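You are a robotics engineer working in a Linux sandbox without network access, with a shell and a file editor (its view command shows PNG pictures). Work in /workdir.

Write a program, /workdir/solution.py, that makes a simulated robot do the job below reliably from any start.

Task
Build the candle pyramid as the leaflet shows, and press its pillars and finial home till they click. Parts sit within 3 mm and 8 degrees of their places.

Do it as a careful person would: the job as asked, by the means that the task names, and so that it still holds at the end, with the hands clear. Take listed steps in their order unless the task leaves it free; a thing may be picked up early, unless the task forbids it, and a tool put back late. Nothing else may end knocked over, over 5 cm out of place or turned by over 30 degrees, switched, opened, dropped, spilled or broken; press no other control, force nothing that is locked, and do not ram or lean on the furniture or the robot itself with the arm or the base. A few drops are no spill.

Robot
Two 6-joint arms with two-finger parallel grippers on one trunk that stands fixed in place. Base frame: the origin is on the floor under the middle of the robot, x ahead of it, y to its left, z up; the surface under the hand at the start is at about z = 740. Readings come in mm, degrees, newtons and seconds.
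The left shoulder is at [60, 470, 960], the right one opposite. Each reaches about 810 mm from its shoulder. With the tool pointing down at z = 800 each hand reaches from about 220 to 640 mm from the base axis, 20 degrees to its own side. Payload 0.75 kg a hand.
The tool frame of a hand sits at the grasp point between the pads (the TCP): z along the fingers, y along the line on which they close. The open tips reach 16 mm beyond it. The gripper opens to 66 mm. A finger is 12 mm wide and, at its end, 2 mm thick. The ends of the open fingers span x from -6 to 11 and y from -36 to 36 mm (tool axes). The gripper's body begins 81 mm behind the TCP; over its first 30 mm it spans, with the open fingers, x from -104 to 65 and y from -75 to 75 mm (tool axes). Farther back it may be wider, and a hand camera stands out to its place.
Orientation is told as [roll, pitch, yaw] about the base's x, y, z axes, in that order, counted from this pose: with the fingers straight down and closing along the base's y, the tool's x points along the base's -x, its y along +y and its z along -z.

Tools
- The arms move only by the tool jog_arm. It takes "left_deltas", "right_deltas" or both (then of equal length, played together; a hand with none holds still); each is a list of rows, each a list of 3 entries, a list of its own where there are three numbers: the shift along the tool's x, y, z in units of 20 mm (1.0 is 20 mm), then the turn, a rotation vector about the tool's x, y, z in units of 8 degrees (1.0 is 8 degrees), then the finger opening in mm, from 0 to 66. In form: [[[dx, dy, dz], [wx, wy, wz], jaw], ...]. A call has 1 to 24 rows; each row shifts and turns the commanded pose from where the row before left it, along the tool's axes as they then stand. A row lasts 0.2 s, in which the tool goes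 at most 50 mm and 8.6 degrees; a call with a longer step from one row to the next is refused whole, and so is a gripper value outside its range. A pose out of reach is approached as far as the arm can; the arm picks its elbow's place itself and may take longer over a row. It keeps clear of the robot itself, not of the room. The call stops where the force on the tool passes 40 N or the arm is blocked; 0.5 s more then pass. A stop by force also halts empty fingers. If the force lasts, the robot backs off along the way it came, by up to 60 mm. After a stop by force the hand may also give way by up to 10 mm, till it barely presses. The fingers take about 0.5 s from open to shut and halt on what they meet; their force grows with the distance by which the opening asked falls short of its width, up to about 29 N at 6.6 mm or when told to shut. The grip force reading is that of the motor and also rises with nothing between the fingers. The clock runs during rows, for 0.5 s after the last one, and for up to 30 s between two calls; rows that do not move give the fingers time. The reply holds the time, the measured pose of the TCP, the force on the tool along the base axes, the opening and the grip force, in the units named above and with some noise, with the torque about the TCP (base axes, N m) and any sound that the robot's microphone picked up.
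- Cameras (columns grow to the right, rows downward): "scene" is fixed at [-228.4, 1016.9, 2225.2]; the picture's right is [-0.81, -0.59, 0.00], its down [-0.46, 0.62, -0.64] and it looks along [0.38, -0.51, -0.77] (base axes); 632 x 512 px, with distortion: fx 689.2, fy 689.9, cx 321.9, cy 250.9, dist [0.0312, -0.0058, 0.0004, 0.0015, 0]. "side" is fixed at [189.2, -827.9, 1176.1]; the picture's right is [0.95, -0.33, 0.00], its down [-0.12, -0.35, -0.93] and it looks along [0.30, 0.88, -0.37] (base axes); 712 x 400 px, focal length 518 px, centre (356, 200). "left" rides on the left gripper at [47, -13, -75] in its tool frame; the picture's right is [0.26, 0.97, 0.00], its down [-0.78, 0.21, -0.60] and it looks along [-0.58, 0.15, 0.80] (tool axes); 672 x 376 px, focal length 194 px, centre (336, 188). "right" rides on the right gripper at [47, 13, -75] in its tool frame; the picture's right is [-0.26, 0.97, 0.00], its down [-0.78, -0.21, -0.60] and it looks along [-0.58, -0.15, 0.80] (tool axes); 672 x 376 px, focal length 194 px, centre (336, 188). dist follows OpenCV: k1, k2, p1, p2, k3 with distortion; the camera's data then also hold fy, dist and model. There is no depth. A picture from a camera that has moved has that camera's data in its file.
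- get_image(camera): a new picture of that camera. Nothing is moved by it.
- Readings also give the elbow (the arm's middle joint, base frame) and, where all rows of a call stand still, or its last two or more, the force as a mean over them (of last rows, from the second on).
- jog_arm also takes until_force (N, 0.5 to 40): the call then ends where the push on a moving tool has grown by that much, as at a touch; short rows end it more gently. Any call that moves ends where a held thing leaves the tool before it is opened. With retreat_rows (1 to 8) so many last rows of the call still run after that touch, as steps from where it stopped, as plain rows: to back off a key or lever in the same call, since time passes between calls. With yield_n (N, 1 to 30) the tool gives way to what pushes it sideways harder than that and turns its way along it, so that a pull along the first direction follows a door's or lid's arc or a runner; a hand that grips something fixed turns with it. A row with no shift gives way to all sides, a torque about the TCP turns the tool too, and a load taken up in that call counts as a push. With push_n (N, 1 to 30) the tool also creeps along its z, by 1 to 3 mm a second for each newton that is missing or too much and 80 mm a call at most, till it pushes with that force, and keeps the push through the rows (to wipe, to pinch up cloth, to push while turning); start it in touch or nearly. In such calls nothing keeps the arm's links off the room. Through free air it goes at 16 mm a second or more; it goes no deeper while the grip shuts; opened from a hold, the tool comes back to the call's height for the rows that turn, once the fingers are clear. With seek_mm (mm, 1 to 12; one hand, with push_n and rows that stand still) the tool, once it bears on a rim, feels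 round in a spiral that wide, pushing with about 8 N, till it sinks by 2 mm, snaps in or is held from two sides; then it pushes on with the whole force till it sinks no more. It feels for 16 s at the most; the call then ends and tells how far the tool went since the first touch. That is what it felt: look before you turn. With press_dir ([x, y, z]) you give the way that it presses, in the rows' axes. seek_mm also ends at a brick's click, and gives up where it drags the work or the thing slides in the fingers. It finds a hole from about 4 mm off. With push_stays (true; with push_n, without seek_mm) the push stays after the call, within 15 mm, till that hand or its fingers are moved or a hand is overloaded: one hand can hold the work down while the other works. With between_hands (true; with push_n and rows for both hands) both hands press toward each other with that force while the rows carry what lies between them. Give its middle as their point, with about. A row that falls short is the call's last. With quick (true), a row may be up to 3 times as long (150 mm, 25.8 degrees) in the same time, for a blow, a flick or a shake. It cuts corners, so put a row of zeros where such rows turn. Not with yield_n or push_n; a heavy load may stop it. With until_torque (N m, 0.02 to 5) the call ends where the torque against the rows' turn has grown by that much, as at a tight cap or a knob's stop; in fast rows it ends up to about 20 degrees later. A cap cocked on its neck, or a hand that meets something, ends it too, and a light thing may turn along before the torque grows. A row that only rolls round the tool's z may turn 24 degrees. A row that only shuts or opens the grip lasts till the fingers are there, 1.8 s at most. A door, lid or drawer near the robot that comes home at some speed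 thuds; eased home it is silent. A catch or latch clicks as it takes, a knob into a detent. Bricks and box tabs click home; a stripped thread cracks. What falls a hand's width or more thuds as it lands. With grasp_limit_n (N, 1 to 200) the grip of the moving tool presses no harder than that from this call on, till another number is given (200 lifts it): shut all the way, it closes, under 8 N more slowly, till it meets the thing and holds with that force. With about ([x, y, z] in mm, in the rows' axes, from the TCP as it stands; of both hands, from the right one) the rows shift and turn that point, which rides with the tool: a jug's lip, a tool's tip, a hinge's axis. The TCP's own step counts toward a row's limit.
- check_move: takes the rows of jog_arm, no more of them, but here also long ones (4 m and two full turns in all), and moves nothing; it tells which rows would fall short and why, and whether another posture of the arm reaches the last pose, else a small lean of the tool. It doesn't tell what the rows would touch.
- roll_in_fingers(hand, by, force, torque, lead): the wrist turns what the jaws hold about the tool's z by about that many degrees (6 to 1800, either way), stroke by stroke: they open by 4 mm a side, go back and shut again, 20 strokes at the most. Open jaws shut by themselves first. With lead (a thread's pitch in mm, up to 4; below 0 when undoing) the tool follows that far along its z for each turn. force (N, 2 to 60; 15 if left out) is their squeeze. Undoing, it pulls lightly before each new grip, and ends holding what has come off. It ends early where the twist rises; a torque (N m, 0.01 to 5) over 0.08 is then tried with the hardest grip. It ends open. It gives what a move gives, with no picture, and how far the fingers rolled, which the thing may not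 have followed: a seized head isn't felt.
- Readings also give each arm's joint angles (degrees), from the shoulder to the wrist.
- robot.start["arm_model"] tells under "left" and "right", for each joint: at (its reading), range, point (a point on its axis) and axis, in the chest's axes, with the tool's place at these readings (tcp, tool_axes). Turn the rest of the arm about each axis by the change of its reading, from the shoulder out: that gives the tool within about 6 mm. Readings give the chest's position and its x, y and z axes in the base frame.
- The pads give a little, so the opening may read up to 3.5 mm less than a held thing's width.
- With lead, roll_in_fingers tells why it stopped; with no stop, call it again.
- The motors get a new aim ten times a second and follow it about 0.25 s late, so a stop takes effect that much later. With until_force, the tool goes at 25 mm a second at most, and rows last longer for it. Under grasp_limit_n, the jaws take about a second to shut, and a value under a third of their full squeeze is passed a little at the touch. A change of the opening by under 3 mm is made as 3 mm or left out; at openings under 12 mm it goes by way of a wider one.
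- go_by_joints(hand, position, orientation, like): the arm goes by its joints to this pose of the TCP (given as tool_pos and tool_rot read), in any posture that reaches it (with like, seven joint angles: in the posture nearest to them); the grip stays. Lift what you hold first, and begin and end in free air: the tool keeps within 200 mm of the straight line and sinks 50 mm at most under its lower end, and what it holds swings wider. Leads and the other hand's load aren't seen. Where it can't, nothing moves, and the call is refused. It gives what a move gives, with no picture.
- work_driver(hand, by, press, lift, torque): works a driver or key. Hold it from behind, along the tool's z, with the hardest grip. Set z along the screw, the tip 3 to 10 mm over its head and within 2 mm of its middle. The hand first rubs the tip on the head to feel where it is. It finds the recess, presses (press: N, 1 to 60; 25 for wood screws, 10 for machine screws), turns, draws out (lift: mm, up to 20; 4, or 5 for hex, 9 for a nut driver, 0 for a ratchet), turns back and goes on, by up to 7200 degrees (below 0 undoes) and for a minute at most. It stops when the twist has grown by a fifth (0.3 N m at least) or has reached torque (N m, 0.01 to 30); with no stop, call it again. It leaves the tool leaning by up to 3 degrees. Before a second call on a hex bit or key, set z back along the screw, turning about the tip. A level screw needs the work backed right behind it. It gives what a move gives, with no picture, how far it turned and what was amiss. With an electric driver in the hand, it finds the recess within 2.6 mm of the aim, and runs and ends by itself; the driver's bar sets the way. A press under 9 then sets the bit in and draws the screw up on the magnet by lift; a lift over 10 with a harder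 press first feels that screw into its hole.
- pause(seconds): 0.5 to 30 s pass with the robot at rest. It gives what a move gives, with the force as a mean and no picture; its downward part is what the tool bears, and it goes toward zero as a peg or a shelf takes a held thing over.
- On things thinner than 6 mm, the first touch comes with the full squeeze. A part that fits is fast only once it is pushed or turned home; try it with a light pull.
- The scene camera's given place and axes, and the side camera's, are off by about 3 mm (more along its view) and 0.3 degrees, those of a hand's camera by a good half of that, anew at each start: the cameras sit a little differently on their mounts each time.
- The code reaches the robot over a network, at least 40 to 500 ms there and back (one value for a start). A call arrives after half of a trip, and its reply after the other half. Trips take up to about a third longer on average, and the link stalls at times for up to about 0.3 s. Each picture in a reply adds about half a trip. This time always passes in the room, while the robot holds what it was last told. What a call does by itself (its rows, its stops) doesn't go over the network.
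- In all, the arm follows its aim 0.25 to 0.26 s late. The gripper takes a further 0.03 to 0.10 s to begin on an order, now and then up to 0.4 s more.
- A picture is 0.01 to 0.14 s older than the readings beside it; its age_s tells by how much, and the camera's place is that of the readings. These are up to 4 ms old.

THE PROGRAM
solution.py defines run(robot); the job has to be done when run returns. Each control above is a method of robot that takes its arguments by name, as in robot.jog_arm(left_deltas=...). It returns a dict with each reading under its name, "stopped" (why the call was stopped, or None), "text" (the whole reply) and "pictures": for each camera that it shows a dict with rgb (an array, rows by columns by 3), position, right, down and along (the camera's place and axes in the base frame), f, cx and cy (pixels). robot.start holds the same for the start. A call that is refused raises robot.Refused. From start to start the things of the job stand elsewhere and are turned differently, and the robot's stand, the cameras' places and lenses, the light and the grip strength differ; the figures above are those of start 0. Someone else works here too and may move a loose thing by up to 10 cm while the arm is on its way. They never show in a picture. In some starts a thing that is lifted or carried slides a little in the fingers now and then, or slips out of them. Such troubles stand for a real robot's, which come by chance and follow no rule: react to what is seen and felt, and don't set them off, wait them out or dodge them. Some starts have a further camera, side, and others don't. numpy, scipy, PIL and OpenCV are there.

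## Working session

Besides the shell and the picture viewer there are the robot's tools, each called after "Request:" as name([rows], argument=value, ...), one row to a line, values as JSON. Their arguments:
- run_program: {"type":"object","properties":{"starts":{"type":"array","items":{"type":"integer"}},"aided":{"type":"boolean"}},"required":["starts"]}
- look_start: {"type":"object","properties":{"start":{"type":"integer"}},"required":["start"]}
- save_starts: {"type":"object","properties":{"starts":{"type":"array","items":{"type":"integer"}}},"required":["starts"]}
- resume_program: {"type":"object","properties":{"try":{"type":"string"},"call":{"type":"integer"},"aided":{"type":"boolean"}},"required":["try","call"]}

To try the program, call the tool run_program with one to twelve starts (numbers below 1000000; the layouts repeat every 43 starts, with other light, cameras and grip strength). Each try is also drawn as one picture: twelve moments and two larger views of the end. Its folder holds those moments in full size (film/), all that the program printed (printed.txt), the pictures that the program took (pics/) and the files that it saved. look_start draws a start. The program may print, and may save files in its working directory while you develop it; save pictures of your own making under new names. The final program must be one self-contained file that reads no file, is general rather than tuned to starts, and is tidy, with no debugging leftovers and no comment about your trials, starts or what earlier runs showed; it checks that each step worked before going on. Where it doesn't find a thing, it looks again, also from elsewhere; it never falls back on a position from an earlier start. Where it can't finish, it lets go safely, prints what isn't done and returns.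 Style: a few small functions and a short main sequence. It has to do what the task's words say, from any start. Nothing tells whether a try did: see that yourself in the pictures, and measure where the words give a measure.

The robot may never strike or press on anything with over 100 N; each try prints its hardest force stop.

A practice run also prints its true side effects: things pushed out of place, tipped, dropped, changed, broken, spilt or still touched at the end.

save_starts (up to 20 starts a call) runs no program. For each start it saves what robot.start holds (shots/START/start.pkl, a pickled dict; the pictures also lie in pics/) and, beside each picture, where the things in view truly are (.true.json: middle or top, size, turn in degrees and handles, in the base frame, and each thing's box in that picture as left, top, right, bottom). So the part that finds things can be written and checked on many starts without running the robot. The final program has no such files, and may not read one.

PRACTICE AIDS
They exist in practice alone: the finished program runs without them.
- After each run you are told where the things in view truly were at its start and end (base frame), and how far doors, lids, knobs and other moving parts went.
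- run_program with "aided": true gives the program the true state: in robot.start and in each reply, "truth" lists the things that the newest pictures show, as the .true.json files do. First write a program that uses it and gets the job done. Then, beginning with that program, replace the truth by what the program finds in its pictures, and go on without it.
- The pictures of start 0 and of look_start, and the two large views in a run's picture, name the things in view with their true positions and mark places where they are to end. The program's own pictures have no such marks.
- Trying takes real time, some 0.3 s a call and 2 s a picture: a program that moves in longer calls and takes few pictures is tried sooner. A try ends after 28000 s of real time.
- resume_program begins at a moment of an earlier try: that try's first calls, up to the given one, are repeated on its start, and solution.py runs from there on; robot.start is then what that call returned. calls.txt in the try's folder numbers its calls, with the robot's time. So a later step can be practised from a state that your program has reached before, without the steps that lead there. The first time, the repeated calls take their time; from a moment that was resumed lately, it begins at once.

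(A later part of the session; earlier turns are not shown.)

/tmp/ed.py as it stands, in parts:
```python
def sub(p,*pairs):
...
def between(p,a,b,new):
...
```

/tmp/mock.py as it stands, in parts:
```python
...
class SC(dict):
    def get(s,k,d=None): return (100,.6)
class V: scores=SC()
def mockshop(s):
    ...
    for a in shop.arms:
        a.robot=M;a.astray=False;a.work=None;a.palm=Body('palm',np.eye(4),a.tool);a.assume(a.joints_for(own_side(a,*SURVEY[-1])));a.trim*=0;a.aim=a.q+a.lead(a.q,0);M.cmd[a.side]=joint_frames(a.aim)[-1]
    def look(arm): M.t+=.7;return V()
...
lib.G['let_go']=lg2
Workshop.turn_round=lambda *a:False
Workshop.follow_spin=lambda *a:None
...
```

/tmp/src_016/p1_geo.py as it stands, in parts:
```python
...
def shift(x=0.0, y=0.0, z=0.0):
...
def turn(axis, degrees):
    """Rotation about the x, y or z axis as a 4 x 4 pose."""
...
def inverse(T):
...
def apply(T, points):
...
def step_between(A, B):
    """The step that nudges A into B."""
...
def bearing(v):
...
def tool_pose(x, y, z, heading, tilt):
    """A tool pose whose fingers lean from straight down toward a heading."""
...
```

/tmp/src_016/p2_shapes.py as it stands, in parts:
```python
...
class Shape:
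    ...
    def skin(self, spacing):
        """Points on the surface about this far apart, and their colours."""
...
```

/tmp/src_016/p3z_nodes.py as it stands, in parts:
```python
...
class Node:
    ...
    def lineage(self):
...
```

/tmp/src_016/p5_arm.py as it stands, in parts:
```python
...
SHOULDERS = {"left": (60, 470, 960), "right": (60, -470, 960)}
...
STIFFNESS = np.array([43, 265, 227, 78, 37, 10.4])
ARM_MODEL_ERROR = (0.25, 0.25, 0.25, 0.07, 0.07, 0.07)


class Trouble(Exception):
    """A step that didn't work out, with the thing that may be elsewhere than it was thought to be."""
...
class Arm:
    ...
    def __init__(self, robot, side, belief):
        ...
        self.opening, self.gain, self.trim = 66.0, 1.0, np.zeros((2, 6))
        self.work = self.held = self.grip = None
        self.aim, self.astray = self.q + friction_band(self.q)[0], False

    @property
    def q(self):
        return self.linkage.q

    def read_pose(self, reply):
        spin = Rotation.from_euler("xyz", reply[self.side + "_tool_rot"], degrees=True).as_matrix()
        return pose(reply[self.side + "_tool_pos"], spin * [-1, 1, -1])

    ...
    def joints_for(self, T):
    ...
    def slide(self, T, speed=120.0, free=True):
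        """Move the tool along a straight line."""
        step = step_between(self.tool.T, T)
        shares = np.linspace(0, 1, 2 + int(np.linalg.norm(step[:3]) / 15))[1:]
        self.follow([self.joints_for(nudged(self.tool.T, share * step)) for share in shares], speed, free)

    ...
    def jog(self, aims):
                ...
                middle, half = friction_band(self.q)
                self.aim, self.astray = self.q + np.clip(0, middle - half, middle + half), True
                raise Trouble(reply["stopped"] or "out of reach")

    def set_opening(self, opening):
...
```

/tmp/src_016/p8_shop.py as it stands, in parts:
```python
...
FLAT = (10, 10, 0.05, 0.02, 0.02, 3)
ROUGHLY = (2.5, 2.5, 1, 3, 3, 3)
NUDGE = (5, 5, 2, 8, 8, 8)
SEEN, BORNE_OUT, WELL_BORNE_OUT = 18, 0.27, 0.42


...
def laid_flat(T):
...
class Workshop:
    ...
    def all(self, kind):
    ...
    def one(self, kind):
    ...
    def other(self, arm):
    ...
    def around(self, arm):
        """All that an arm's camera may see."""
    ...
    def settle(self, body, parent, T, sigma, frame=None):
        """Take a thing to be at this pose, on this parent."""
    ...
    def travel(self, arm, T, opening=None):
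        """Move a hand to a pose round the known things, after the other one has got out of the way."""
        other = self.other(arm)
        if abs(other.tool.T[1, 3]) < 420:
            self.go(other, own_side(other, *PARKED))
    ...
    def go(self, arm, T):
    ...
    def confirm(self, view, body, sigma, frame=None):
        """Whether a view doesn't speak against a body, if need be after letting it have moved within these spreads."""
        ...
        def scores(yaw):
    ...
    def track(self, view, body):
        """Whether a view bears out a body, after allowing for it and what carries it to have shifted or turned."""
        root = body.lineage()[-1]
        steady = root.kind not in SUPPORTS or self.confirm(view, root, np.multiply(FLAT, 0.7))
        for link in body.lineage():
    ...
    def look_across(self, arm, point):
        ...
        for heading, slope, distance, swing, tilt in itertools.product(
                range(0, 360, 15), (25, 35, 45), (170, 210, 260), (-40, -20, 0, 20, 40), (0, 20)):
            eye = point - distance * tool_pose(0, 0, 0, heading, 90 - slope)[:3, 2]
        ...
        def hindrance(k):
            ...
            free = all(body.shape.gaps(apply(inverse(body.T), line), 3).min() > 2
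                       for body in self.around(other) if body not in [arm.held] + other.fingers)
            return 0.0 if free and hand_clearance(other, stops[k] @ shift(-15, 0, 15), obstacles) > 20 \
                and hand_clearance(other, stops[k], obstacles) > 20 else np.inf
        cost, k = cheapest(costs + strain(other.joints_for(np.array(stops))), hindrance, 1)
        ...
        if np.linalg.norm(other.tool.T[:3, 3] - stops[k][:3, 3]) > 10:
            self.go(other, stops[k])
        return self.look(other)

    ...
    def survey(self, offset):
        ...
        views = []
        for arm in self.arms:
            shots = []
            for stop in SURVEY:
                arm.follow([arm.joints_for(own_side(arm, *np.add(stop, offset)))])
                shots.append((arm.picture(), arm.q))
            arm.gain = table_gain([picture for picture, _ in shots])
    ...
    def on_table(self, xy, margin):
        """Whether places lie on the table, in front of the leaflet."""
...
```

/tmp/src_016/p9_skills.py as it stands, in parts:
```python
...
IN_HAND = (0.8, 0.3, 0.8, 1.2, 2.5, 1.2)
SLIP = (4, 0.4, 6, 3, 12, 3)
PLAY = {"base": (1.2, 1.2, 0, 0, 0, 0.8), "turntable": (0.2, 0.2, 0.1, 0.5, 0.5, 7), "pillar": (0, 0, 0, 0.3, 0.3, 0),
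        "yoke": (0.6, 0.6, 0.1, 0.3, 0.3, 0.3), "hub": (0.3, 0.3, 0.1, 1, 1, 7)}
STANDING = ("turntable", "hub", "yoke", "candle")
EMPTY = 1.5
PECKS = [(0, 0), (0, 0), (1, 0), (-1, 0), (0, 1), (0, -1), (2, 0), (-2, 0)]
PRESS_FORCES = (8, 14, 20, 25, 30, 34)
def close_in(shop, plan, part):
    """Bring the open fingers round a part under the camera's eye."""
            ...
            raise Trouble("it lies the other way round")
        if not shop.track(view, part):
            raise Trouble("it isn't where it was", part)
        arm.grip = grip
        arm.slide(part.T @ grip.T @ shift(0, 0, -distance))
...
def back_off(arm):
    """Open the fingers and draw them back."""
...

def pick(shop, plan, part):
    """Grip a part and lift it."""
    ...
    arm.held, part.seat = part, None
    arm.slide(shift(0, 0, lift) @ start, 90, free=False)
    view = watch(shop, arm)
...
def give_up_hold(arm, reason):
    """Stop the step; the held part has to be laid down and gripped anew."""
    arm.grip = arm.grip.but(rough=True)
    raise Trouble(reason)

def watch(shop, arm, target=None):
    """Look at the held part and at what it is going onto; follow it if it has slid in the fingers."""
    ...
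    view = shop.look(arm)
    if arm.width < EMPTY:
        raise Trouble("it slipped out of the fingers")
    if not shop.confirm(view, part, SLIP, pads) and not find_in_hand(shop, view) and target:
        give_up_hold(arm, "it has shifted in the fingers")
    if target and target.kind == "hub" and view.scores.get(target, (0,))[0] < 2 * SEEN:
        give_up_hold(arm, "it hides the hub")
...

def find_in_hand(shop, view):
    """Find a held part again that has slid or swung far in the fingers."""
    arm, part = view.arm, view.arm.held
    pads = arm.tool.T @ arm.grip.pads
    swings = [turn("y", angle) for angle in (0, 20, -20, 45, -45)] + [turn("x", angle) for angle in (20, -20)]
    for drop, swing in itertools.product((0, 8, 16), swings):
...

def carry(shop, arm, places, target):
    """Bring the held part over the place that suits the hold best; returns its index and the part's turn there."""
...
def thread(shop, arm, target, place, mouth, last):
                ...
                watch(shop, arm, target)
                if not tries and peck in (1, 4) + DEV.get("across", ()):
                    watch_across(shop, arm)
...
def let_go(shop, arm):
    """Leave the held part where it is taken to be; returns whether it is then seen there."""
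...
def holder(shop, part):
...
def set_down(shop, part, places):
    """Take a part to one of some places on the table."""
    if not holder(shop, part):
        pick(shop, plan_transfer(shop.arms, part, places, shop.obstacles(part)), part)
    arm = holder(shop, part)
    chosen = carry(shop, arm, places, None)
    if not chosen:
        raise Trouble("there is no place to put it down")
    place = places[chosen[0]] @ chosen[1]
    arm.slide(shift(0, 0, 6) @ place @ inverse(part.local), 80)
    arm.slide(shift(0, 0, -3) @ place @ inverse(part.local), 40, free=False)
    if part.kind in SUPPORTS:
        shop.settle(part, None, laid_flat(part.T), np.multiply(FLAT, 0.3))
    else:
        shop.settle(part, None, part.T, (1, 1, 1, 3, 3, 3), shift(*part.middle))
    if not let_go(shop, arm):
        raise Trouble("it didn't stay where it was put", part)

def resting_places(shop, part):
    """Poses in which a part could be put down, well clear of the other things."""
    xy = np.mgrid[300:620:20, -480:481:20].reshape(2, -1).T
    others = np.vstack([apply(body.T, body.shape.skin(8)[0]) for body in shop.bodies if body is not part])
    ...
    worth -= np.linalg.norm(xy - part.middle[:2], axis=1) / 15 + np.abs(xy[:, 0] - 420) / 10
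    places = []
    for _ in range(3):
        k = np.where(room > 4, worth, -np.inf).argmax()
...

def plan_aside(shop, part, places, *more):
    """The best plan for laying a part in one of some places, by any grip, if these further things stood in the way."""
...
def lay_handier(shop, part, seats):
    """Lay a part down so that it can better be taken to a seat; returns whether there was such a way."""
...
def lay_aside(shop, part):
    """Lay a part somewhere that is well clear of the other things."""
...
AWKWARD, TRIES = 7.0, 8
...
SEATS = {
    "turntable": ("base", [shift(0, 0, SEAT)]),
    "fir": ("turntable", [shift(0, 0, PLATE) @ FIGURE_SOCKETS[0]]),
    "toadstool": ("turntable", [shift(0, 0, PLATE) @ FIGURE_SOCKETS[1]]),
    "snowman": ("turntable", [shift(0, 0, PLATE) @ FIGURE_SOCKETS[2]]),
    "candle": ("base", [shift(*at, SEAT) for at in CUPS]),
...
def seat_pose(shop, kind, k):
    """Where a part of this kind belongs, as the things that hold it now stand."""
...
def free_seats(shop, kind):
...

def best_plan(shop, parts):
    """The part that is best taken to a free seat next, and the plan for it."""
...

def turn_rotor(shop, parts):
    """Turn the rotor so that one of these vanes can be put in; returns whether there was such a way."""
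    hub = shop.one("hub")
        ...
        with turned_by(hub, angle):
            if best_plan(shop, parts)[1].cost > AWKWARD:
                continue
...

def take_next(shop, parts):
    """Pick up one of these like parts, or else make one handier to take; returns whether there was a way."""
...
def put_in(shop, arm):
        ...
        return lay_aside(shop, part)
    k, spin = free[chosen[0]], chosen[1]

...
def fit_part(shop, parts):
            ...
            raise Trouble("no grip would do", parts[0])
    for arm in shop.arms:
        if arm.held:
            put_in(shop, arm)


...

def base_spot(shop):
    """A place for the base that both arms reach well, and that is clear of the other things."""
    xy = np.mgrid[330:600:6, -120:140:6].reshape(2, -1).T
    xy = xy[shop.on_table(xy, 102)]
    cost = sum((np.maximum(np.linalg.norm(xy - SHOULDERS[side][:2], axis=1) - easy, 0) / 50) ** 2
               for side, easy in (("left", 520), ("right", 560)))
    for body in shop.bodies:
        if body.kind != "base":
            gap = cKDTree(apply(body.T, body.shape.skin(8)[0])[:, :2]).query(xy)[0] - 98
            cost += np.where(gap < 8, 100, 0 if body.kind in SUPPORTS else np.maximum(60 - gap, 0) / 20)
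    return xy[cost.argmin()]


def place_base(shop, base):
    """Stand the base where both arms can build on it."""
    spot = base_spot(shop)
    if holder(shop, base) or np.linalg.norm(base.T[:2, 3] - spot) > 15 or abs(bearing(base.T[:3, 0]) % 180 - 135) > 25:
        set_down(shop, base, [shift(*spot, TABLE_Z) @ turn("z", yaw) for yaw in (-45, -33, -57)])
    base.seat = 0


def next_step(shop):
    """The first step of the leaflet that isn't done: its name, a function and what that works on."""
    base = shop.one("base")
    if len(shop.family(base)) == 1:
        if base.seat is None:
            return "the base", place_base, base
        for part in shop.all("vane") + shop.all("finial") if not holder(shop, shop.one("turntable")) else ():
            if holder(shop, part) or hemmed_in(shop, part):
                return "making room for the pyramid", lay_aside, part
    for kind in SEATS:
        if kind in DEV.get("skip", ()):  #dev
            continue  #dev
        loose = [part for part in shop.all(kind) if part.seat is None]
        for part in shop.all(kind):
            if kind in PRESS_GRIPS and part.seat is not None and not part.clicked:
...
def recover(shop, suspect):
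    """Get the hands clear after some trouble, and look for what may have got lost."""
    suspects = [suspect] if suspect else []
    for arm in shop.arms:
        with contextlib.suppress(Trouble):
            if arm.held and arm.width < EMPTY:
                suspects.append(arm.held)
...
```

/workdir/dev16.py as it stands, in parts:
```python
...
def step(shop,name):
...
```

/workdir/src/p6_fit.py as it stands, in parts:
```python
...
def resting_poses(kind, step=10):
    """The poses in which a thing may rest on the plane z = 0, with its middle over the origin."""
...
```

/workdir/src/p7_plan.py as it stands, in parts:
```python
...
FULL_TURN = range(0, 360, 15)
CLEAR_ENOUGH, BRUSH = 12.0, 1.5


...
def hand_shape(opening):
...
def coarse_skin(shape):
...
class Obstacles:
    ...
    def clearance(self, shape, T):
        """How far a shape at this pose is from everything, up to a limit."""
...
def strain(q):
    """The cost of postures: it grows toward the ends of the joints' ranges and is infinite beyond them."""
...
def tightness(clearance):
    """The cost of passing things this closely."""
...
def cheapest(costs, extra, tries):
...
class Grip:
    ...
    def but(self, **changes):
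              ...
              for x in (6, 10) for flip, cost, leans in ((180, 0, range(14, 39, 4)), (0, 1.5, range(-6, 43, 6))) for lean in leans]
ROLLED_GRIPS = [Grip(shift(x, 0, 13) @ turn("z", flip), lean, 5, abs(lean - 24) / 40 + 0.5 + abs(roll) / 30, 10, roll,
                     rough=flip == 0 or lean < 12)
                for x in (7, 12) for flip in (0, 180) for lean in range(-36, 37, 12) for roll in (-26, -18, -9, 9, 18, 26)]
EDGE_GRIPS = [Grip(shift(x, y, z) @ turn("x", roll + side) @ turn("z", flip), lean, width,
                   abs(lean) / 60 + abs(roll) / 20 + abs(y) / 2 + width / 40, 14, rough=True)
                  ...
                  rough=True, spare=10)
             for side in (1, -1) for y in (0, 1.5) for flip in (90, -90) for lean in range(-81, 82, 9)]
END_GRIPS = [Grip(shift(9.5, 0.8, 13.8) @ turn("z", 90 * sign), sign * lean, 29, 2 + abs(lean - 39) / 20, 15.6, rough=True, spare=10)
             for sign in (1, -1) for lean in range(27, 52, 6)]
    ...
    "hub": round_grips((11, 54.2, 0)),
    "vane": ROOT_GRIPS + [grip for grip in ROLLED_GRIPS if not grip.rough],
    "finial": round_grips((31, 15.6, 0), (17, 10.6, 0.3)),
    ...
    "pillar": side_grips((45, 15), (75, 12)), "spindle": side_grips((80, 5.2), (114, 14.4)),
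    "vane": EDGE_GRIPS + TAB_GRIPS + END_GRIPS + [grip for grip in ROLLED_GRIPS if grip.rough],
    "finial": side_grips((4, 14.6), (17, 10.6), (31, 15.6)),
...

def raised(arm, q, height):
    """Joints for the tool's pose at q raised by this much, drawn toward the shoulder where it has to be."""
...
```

View /workdir/v/a.png

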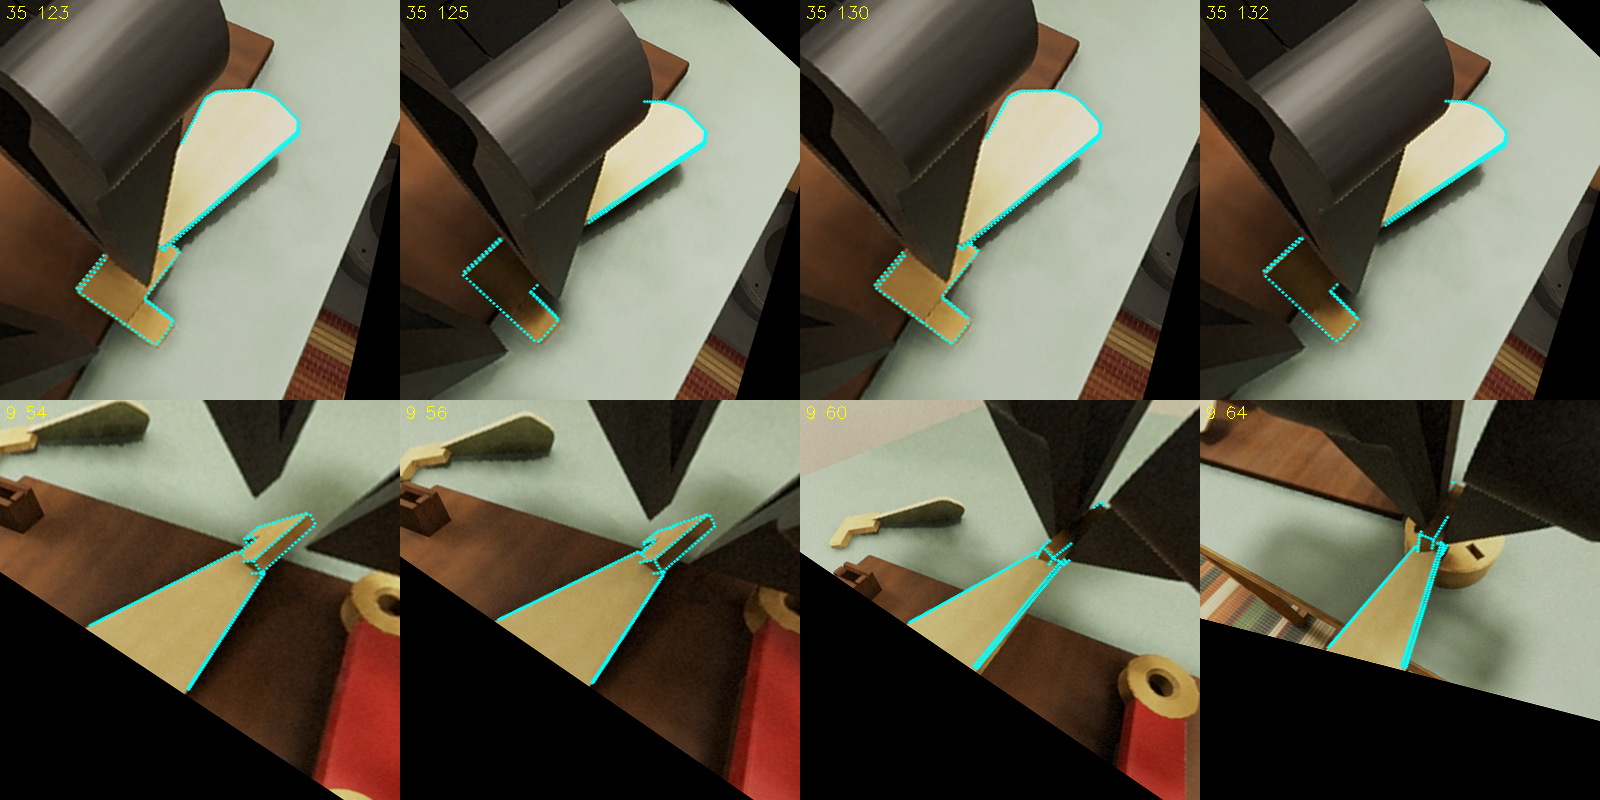

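```bash
cd /tmp; cat > e8.py <<'E'
from ed import *
sub('p5_arm.py',
('ARM_MODEL_ERROR = (0.25, 0.25, 0.25, 0.07, 0.07, 0.07)\n','ARM_MODEL_ERROR = (0.25, 0.25, 0.25, 0.07, 0.07, 0.07)\nEMPTY = 1.5\n'),
('        self.work = self.held = self.grip = None\n','        self.work = self.held = self.grip = None\n        self.slipped, self.setbacks = False, 0\n'),
('''    def read_pose(self, reply):''','''    @property
    def empty(self):
        """Whether the shut fingers hold nothing. Their width doesn't tell that for a thin blade."""
        return self.width < EMPTY and (self.slipped or self.grip.width > 2 * EMPTY)

    def read_pose(self, reply):'''),
('''np.linspace(0, 1, 2 + int(np.linalg.norm(step[:3]) / 15))[1:]''','''np.linspace(0, 1, 2 + int(np.linalg.norm(step / (15, 15, 15, 6, 6, 6))))[1:]'''),
('''                self.aim, self.astray = self.q + np.clip(0, middle - half, middle + half), True
''','''                self.aim, self.astray = self.q + np.clip(0, middle - half, middle + half), True
                self.slipped |= "left the tool" in reply["text"]
'''))
between('p7_plan.py','ROLLED_GRIPS = ','EDGE_GRIPS','')
sub('p7_plan.py',
('END_GRIPS = [','''BLADE_GRIPS = [Grip(BLADE_PITCH @ shift(x, 6 * side) @ turn("x", -90 * side) @ turn("z", flip), lean, 1.6,
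                    abs(lean - 10) / 60 + abs(roll) / 25, 10, roll, rough=True, spare=16)
               for x in (50, 66) for side in (1, -1) for flip in (0, 180) for lean in range(-48, 49, 12)
               for roll in (-22, -11, 0, 11, 22)]
END_GRIPS = ['''),
('''"vane": ROOT_GRIPS + [grip for grip in ROLLED_GRIPS if not grip.rough],''','''"vane": ROOT_GRIPS,'''),
('''EDGE_GRIPS + TAB_GRIPS + END_GRIPS + [grip for grip in ROLLED_GRIPS if grip.rough],''','''EDGE_GRIPS + TAB_GRIPS + BLADE_GRIPS + END_GRIPS,'''),
('''def raised(arm, q, height):''','''def hands_apart(hold, opening, grip):
    """How close a hand that takes a part by this grip comes to one that holds it at this pose in the part's frame."""
    points = apply(inverse(grip.T) @ hold, coarse_skin(hand_shape(opening)))
    return min(hand_shape(grip.opening).gaps(points + UP * way, 25).min() for way in (0, BACK_OFF / 2, BACK_OFF))


@functools.cache
def passing_grips():
    """The rough grips on a vane that leave its root free for the other hand."""
    return [grip for grip in DEV.get("passing") or TAB_GRIPS + BLADE_GRIPS
            if any(hands_apart(grip.held, grip.opening, other) > HANDS_APART for other in ROOT_GRIPS[::5])]


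def plan_onward(arm, part, seats, obstacles, extra=lambda grip: 0.0):
    """The best grip for an arm to bring a vane to one of some seats, wherever it gets the vane from."""
    visits = [Visits(arm, grip, part, np.array(seats), ENTRY["vane"] + HOVER) for grip in ROOT_GRIPS]
    cost, k = cheapest([v.grip.cost + v.strains.min() for v in visits],
                       lambda k: visits[k].best(obstacles)[0] - visits[k].strains.min() + extra(ROOT_GRIPS[k]), 8)
    return Plan() if k is None else Plan(cost, arm, ROOT_GRIPS[k])


def plan_meeting(giver, taker, grip, obstacles):
    """The pose of the giver's part at which the taker can best take it by this grip, or None."""
    part, turns = giver.held, [turn("z", roll) for roll in range(0, 360, 30)]
    spots = [shift(x, y, z) for x in (300, 380, 460) for y in range(-220, 221, 55) for z in (960, 1020)]
    leans = [tool_pose(0, 0, 0, heading, tilt) @ T for heading in FULL_TURN for tilt in (15, 35, 55, 70) for T in turns]
    poses = (np.array(spots)[:, None] @ np.array(leans)).reshape(-1, 4, 4) @ inverse(grip.T)
    hands = [(giver, poses @ inverse(part.local)), (taker, poses @ grip.T)]
    above = cKDTree(obstacles.points[:2, obstacles.points[2] > YOKE_LEVEL].T)
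    costs = np.array([2.0 * len(above.query_ball_point(T[:2, 3], 90)[:1]) for T in spots]).repeat(len(leans))
    for arm, tools in hands:
        costs += np.maximum(strain(arm.joints_for(tools)), strain(arm.joints_for(exits(tools)[0])))
        costs += 8 * np.maximum(tools[:, 2, 2] + 0.4, 0) + np.abs(tools[:, 2, 3] - 940) / 100

    def hindrance(k):
        shapes = [(part.shape, poses[k])] + [(hand_shape(20), tools[k]) for _, tools in hands]
        return 0.0 if all(obstacles.clearance(*placed) > 20 for placed in shapes) else np.inf
    cost, k = cheapest(costs, hindrance, 1)
    log("  meeting", round(cost, 2), *([poses[k][:3, 3].round()] + [(arm.joints_for(tools[k]).round(), tools[k][:3, 2]) for arm, tools in hands] if k is not None else []))  #dev
    return None if k is None else poses[k]


def raised(arm, q, height):'''),
('CLEAR_ENOUGH, BRUSH = 12.0, 1.5\n','CLEAR_ENOUGH, BRUSH, HANDS_APART = 12.0, 1.5, 6.0\nYOKE_LEVEL = 870.0\n'))
sub('p8_shop.py',
('''        if abs(other.tool.T[1, 3]) < 420:''','''        if abs(other.tool.T[1, 3]) < 420 and not other.held:'''),
('''        root = body.lineage()[-1]
        steady =''','''        for arm in self.arms:
            if arm.held is body:
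                return self.confirm(view, body, SLIP, arm.tool.T @ arm.grip.pads)
        root = body.lineage()[-1]
        steady ='''),
('NUDGE = (5, 5, 2, 8, 8, 8)\n','NUDGE = (5, 5, 2, 8, 8, 8)\nSLIP = (4, 0.4, 6, 3, 12, 3)\n'),
('(-40, -20, 0, 20, 40), (0, 20)):','(-40, -20, 0, 20, 40), (0, 20, 40)):'),
('''                       for body in self.around(other) if body not in [arm.held] + other.fingers)
''','''                       for body in self.around(other) if body not in [arm.held] + other.fingers)
            free &= hand_shape(66).gaps(apply(inverse(stops[k]), line[np.linalg.norm(line - line[-1], axis=1) > 30])).min() > 6
'''),
('''            self.go(other, stops[k])
''','''            other.opening = 66
            self.go(other, stops[k])
'''))
sub('p9_skills.py',('SLIP = (4, 0.4, 6, 3, 12, 3)\n',''),('EMPTY = 1.5\n','SETBACKS = 3\n'))
between('p9_skills.py','def pick(','    arm.slide(shift(0, 0, lift) @ start, 90','''def grasp(shop, plan, part):
    """Shut the fingers on a part."""
    arm, grip = plan.arm, plan.grip
    if not arm:
        raise Trouble("no grip would do", part)
    close_in(shop, plan, part)
    arm.slipped, arm.setbacks = False, 0
    arm.set_opening(0)
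    log("  width", arm.width, arm.grip.width)  #dev
    if arm.empty or abs(arm.width + 1 - grip.width) > 3.5 * grip.play:
        raise Trouble("the grip missed")


def take_hold(shop, arm, part):
    """Take a grasped part to ride with the hand, centred between the fingers."""
    grip, pads = arm.grip, arm.tool.T @ arm.grip.pads
    aside = (inverse(pads) @ part.T @ grip.T @ grip.pads)[1, 3]
    T = shift(*-aside * pads[:3, 1]) @ part.T @ grip.T @ inverse(grip.held)
    shop.settle(part, arm.tool, T, np.multiply(IN_HAND, grip.play), pads)
    arm.held, part.seat = part, None


def pick(shop, plan, part):
    """Grip a part and lift it."""
    arm, stand, rest = plan.arm, part.parent, part.local
    lift = max(LIFT, ENTRY[part.kind] + 10) if shop.one("base") in part.lineage() else LIFT
    grasp(shop, plan, part)
    take_hold(shop, arm, part)
    start = arm.tool.T
''')
sub('p9_skills.py',
('''    arm.grip = arm.grip.but(rough=True)
    raise Trouble(reason)''','''    arm.setbacks = SETBACKS
    raise Trouble(reason)'''),
('''    if arm.width < EMPTY:
        raise Trouble("it slipped out of the fingers")
    if not shop.confirm(view, part, SLIP, pads) and not find_in_hand(shop, view) and target:
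        give_up_hold(arm, "it has shifted in the fingers")
''','''    found = not arm.empty and (shop.track(view, part) or find_in_hand(shop, view, arm))
    arm.slipped |= not found
    if arm.empty:
        raise Trouble("it slipped out of the fingers")
    if target and not found:
        give_up_hold(arm, "it has shifted in the fingers")
'''),
('''            shop.confirm(view, part, SLIP, pads)
''','''            if not shop.track(view, part):
                find_in_hand(shop, view, arm)
'''),
('''def find_in_hand(shop, view):
    """Find a held part again that has slid or swung far in the fingers."""
    arm, part = view.arm, view.arm.held
    pads = arm.tool.T @ arm.grip.pads
''','''def find_in_hand(shop, view, arm):
    """Find a held part again that has slid or swung far in the fingers."""
    part, pads = arm.held, arm.tool.T @ arm.grip.pads
'''),
(' + DEV.get("across", ()):',':'),
('''def carry(shop''','''def hand_over(shop, giver, seats):
    """Let the other hand take a roughly held vane by its root; returns the hand that then holds the vane."""
    part, taker = giver.held, shop.other(giver)
    obstacles, hold = shop.obstacles(part), inverse(part.local)
    plan = plan_onward(taker, part, seats, obstacles,
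                       lambda grip: tightness(hands_apart(hold, giver.grip.opening, grip) - HANDS_APART / 2))
    log("  onward", round(plan.cost, 2), plan.arm and (plan.grip.T[:3, 2], hands_apart(hold, giver.grip.opening, plan.grip)))  #dev
    meeting = plan_meeting(giver, taker, plan.grip, obstacles) if plan.arm else None
    if meeting is None:
        return giver
    shop.travel(giver, meeting @ hold)
    watch(shop, giver)
    grasp(shop, plan, part)
    take_hold(shop, taker, part)
    giver.held = None
    back_off(giver)
    view = shop.look(giver)
    shop.track(view, part)
    log("  given", view.scores.get(part))  #dev
    watch(shop, taker)
    return taker


def carry(shop'''),
('''    if not holder(shop, part):
        pick(shop, plan_transfer(shop.arms, part, places, shop.obstacles(part)), part)
    arm = holder(shop, part)
    chosen = carry(shop, arm, places, None)
    if not chosen:
''','''    arm = holder(shop, part)
    chosen = carry(shop, arm, places, None)
    if not chosen:
        places = places_as_held(shop, part)
        chosen = carry(shop, arm, places, None)
    if not chosen:
'''),
('"""Take a part to one of some places on the table."""','"""Take a held part to one of some places on the table, or else put it down as it is held."""'),
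('''    if part.kind in SUPPORTS:
        shop.settle(part, None, laid_flat(part.T), np.multiply(FLAT, 0.3))
    else:
        shop.settle(part, None, part.T, (1, 1, 1, 3, 3, 3), shift(*part.middle))
''','''    shop.settle(part, None, part.T, (1, 1, 1, 3, 3, 3), shift(*part.middle))
'''),
('''def resting_places(shop, part):
    """Poses in which a part could be put down, well clear of the other things."""
''','''def free_spots(shop, part):
    """A few spots for a part that are well clear of the other things."""
'''))
between('p9_skills.py','    places = []\n    for _ in range(3):','def plan_aside','''    spots = []
    for _ in range(3):
        k = np.where(room > 4, worth, -np.inf).argmax()
        spots += [shift(*xy[k], floors[4][k])] if room[k] > 4 else []
        room[np.linalg.norm(xy - xy[k], axis=1) < 90] = -1
    return spots


def resting_places(shop, part):
    """Poses in which a part could be put down and would stay."""
    places = [spot @ T for spot in free_spots(shop, part) for T in resting_poses(part.kind, 45)]
    if part.kind == "vane":
        return [T for T in places if T[2, 1] < -0.95]
    return [T for T in places if (T[2, 2] > 0.99) == (part.kind in STANDING) or part.kind == "finial"]


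def places_as_held(shop, part):
    """Poses in which a held part or the fingertips would just touch the table, with the hand pointing down."""
    places = []
    for heading, tilt, roll in itertools.product(range(0, 360, 45), (0, 25), (-35, 0, 35)):
        tool = tool_pose(0, 0, 0, heading, tilt) @ turn("x", roll)
        T = tool @ part.local
        low = min(apply(T, part.shape.vertices)[:, 2].min(), apply(tool, hand_shape(40).vertices)[:, 2].min() - 4)
        places.append(shift(*-apply(T, part.shape.middle)[:2], -low) @ T)
    return [spot @ T for spot in free_spots(shop, part) for T in places]


''')
between('p9_skills.py','def best_plan(','def turn_rotor','''def seat_poses(shop, kind):
    return [seat_pose(shop, kind, k) for k in free_seats(shop, kind)]


def best_plan(shop, parts):
    """The part that is best taken to a free seat next, and the plan for it."""
    seats = seat_poses(shop, parts[0].kind)
    plans = [(part, plan_transfer(shop.arms, part, seats, shop.obstacles(part))) for part in parts]
    return min(plans, key=lambda option: option[1].cost)


''')
sub('p9_skills.py',
('''def turn_rotor(shop, parts):
    """Turn the rotor so that one of these vanes can be put in; returns whether there was such a way."""''','''def turn_rotor(shop, cost):
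    """Turn the rotor to where the next step, whose cost this tells, isn't awkward; returns whether there was such a way."""'''),
('if best_plan(shop, parts)[1].cost > AWKWARD:','if cost() > AWKWARD:'))
between('p9_skills.py','def take_next(','    k, spin = free[chosen[0]]','''def take_to_pass(shop, vanes):
    """Pick up a loose vane that the other hand can then put in, or turn the rotor for that; returns whether there was a way."""
    plans = [(vane, plan_transfer(shop.arms, vane, [vane.T], shop.obstacles(vane), passing_grips())) for vane in vanes]
    vane, plan = min(plans, key=lambda option: option[1].cost)
    log("PASS", round(plan.cost, 2), plan.arm and (plan.arm.side, plan.grip.width, (plan.grip.T @ plan.grip.pads)[:3, 3], (vane.T @ plan.grip.T)[:3, 2], plan.grip.play))  #dev
    if plan.cost > 2 * AWKWARD:
        return False

    def onward():
        return plan_onward(shop.other(plan.arm), vane, seat_poses(shop, "vane"), shop.obstacles(vane)).cost
    if onward() < AWKWARD or not turn_rotor(shop, onward):
        pick(shop, plan, vane)
    return True


def take_vane(shop, vanes):
    """Pick up one of these vanes, or else make one handier to take; returns whether there was a way."""
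    vane, plan = best_plan(shop, vanes)
    log("PLAN vane", plan.arm and plan.arm.side, round(plan.cost, 2), *([(plan.grip.T @ plan.grip.pads)[:3, 3], plan.grip.T[:3, 2], plan.arm.joints_for(vane.T @ plan.grip.T).round()] if plan.arm else []))  #dev
    loose = [vane for vane in vanes if not vane.parent]
    if plan.cost > AWKWARD:
        if loose and take_to_pass(shop, loose) or turn_rotor(shop, lambda: best_plan(shop, vanes)[1].cost):
            return True
    if plan.cost < AWKWARD + 3:
        pick(shop, plan, vane)
        return True
    for vane in vanes:
        places = resting_places(shop, vane)
        if (plan := plan_aside(shop, vane, places)).arm:
            log("  aside", round(plan.cost, 2), plan.grip.width)  #dev
            pick(shop, plan, vane)
            set_down(shop, vane, places)
            return True
    return False


def take_next(shop, parts):
    """Pick up one of these like parts, or else make one handier to take; returns whether there was a way."""
    kind = parts[0].kind
    if kind == "vane":
        return take_vane(shop, parts)
    part, plan = best_plan(shop, parts)
    log("PLAN", kind, plan.arm and plan.arm.side, round(plan.cost, 2), *([(plan.grip.T @ plan.grip.pads)[:3, 3], plan.grip.T[:3, 2], plan.arm.joints_for(part.T @ plan.grip.T).round()] if plan.arm else []))  #dev
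    if plan.cost > AWKWARD and any(lay_handier(shop, other, seat_poses(shop, kind)) for other in parts):
        return True
    if plan.arm:
        pick(shop, plan, part)
    return plan.arm is not None


def put_in(shop, arm):
    """Put the held part into a free seat, or else lay it down."""
    part, entry = arm.held, ENTRY[arm.held.kind]
    target, free = shop.one(SEATS[part.kind][0]), free_seats(shop, part.kind)
    if part.kind == "vane" and arm.grip.rough and arm.setbacks < SETBACKS:
        arm = hand_over(shop, arm, seat_poses(shop, part.kind))
    chosen = not arm.grip.rough and arm.setbacks < SETBACKS and carry(shop, arm, seat_poses(shop, part.kind), target)
    if not chosen:
        return lay_aside(shop, part)
''')
sub('p9_skills.py',('''    for arm in shop.arms:
        if arm.held:
            put_in(shop, arm)
''','''    for arm in [arm for arm in shop.arms if arm.held]:
        put_in(shop, arm)
'''))
between('p9_skills.py','def base_spot(','def next_step','''def base_spot(shop):
    """A place for the base that both arms reach well, and to which it can be slid clear of the other things."""
    xy = np.mgrid[330:600:6, -120:140:6].reshape(2, -1).T
    xy = xy[shop.on_table(xy, 102)]
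    ways = np.linspace(xy, shop.one("base").T[:2, 3], 8, endpoint=False)
    cost = sum((np.maximum(np.linalg.norm(xy - SHOULDERS[side][:2], axis=1) - easy, 0) / 50) ** 2
               for side, easy in (("left", 520), ("right", 560)))
    for body in shop.bodies:
        if body.kind != "base":
            gaps = cKDTree(apply(body.T, body.shape.skin(8)[0])[:, :2]).query(ways)[0] - 98
            cost += 10 * np.maximum(10 - gaps.min(0), 0) + (body.kind not in SUPPORTS) * np.maximum(60 - gaps[0], 0) / 20
    return xy[cost.argmin()]


def place_base(shop, base):
    """Slide the base, which is too heavy to lift at arm's length, to where both arms can build on it."""
    spot = base_spot(shop)
    if np.linalg.norm(base.T[:2, 3] - spot) > 20 or abs(bearing(base.T[:3, 0]) % 180 - 135) > 25:
        places = [shift(*spot, TABLE_Z) @ turn("z", yaw) for yaw in (-45, -37, -53)]
        plan = plan_transfer(shop.arms, base, places, shop.obstacles(base))
        grasp(shop, plan, base)
        arm, hold = plan.arm, inverse(base.T) @ plan.arm.tool.T
        end = min(equal_poses(base, places), key=lambda T: strain(arm.joints_for(T @ hold)))
        log("  slide", arm.side, step_between(base.T, end), arm.joints_for(end @ hold).round())  #dev
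        try:
            arm.slide(shift(0, 0, 4) @ end @ hold, 80, free=False)
        finally:
            shop.settle(base, None, laid_flat(arm.tool.T @ inverse(hold)), np.multiply(FLAT, (0.3, 0.3, 1, 1, 1, 2)))
        log("  slid", step_between(end @ hold, arm.tool.T), arm.force)  #dev
        if not let_go(shop, arm):
            raise Trouble("it didn't stay where it was put", base)
    base.seat = 0


''')
sub('p9_skills.py',('''    suspects = [suspect] if suspect else []
    for arm in shop.arms:
        with contextlib.suppress(Trouble):
            if arm.held and arm.width < EMPTY:''','''    suspects = [suspect] if suspect and not holder(shop, suspect) else []
    for arm in sorted(shop.arms, key=lambda arm: arm.held is not None):
        with contextlib.suppress(Trouble):
            if arm.held and arm.empty:'''),
('''            if arm.held:
                threaded''','''            if arm.held:
                arm.setbacks += 1
                threaded'''))
E
python3 e8.py; sed -i "s/a.work=None;/a.work=None;a.slipped=False;a.setbacks=0;/" mock.py; sed -i 's/^Workshop.turn_round=/V.scores=SC();Workshop.turn_round=/' mock.py; time python3 t19.py "[5,12,35]" "TROUBLE,rotor,handier,stand up,PASS,onward,meeting,aside,slide"
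```

```text
1.2   slide left [-146.29  -20.09   -0.      0.     -0.     34.13] [-60.  47.  77.  32.  45. -74.]Traceback (most recent call last):
  File "/tmp/t19.py", line 9, in <module>
    t0=time.time();r=build(shop);print('==',s,r,'cpu %.0f sim %.0f calls %d'%(time.time()-t0,M.t,M.calls),shop.one('base').T[:2,3],flush=True)
                     ~~~~~^^^^^^
  File "/workdir/src/p9_skills.py", line 609, in build
    action(shop, subject)
    ~~~~~~^^^^^^^^^^^^^^^
  File "/workdir/src/p9_skills.py", line 554, in place_base
    if not let_go(shop, arm):
           ~~~~~~^^^^^^^^^^^
  File "/tmp/mock.py", line 35, in lg2
    part=arm.held;r=_lg(shop,arm)
                    ~~~^^^^^^^^^^
  File "/workdir/src/p9_skills.py", line 208, in let_go
    seen = shop.track(view, part)
  File "/workdir/src/p8_shop.py", line 180, in track
    return self.confirm(view, body, SLIP, arm.tool.T @ arm.grip.pads)
                                                       ^^^^^^^^^^^^^
AttributeError: 'NoneType' object has no attribute 'pads'

real	0m4.185s
user	0m2.850s
sys	0m0.238s
```

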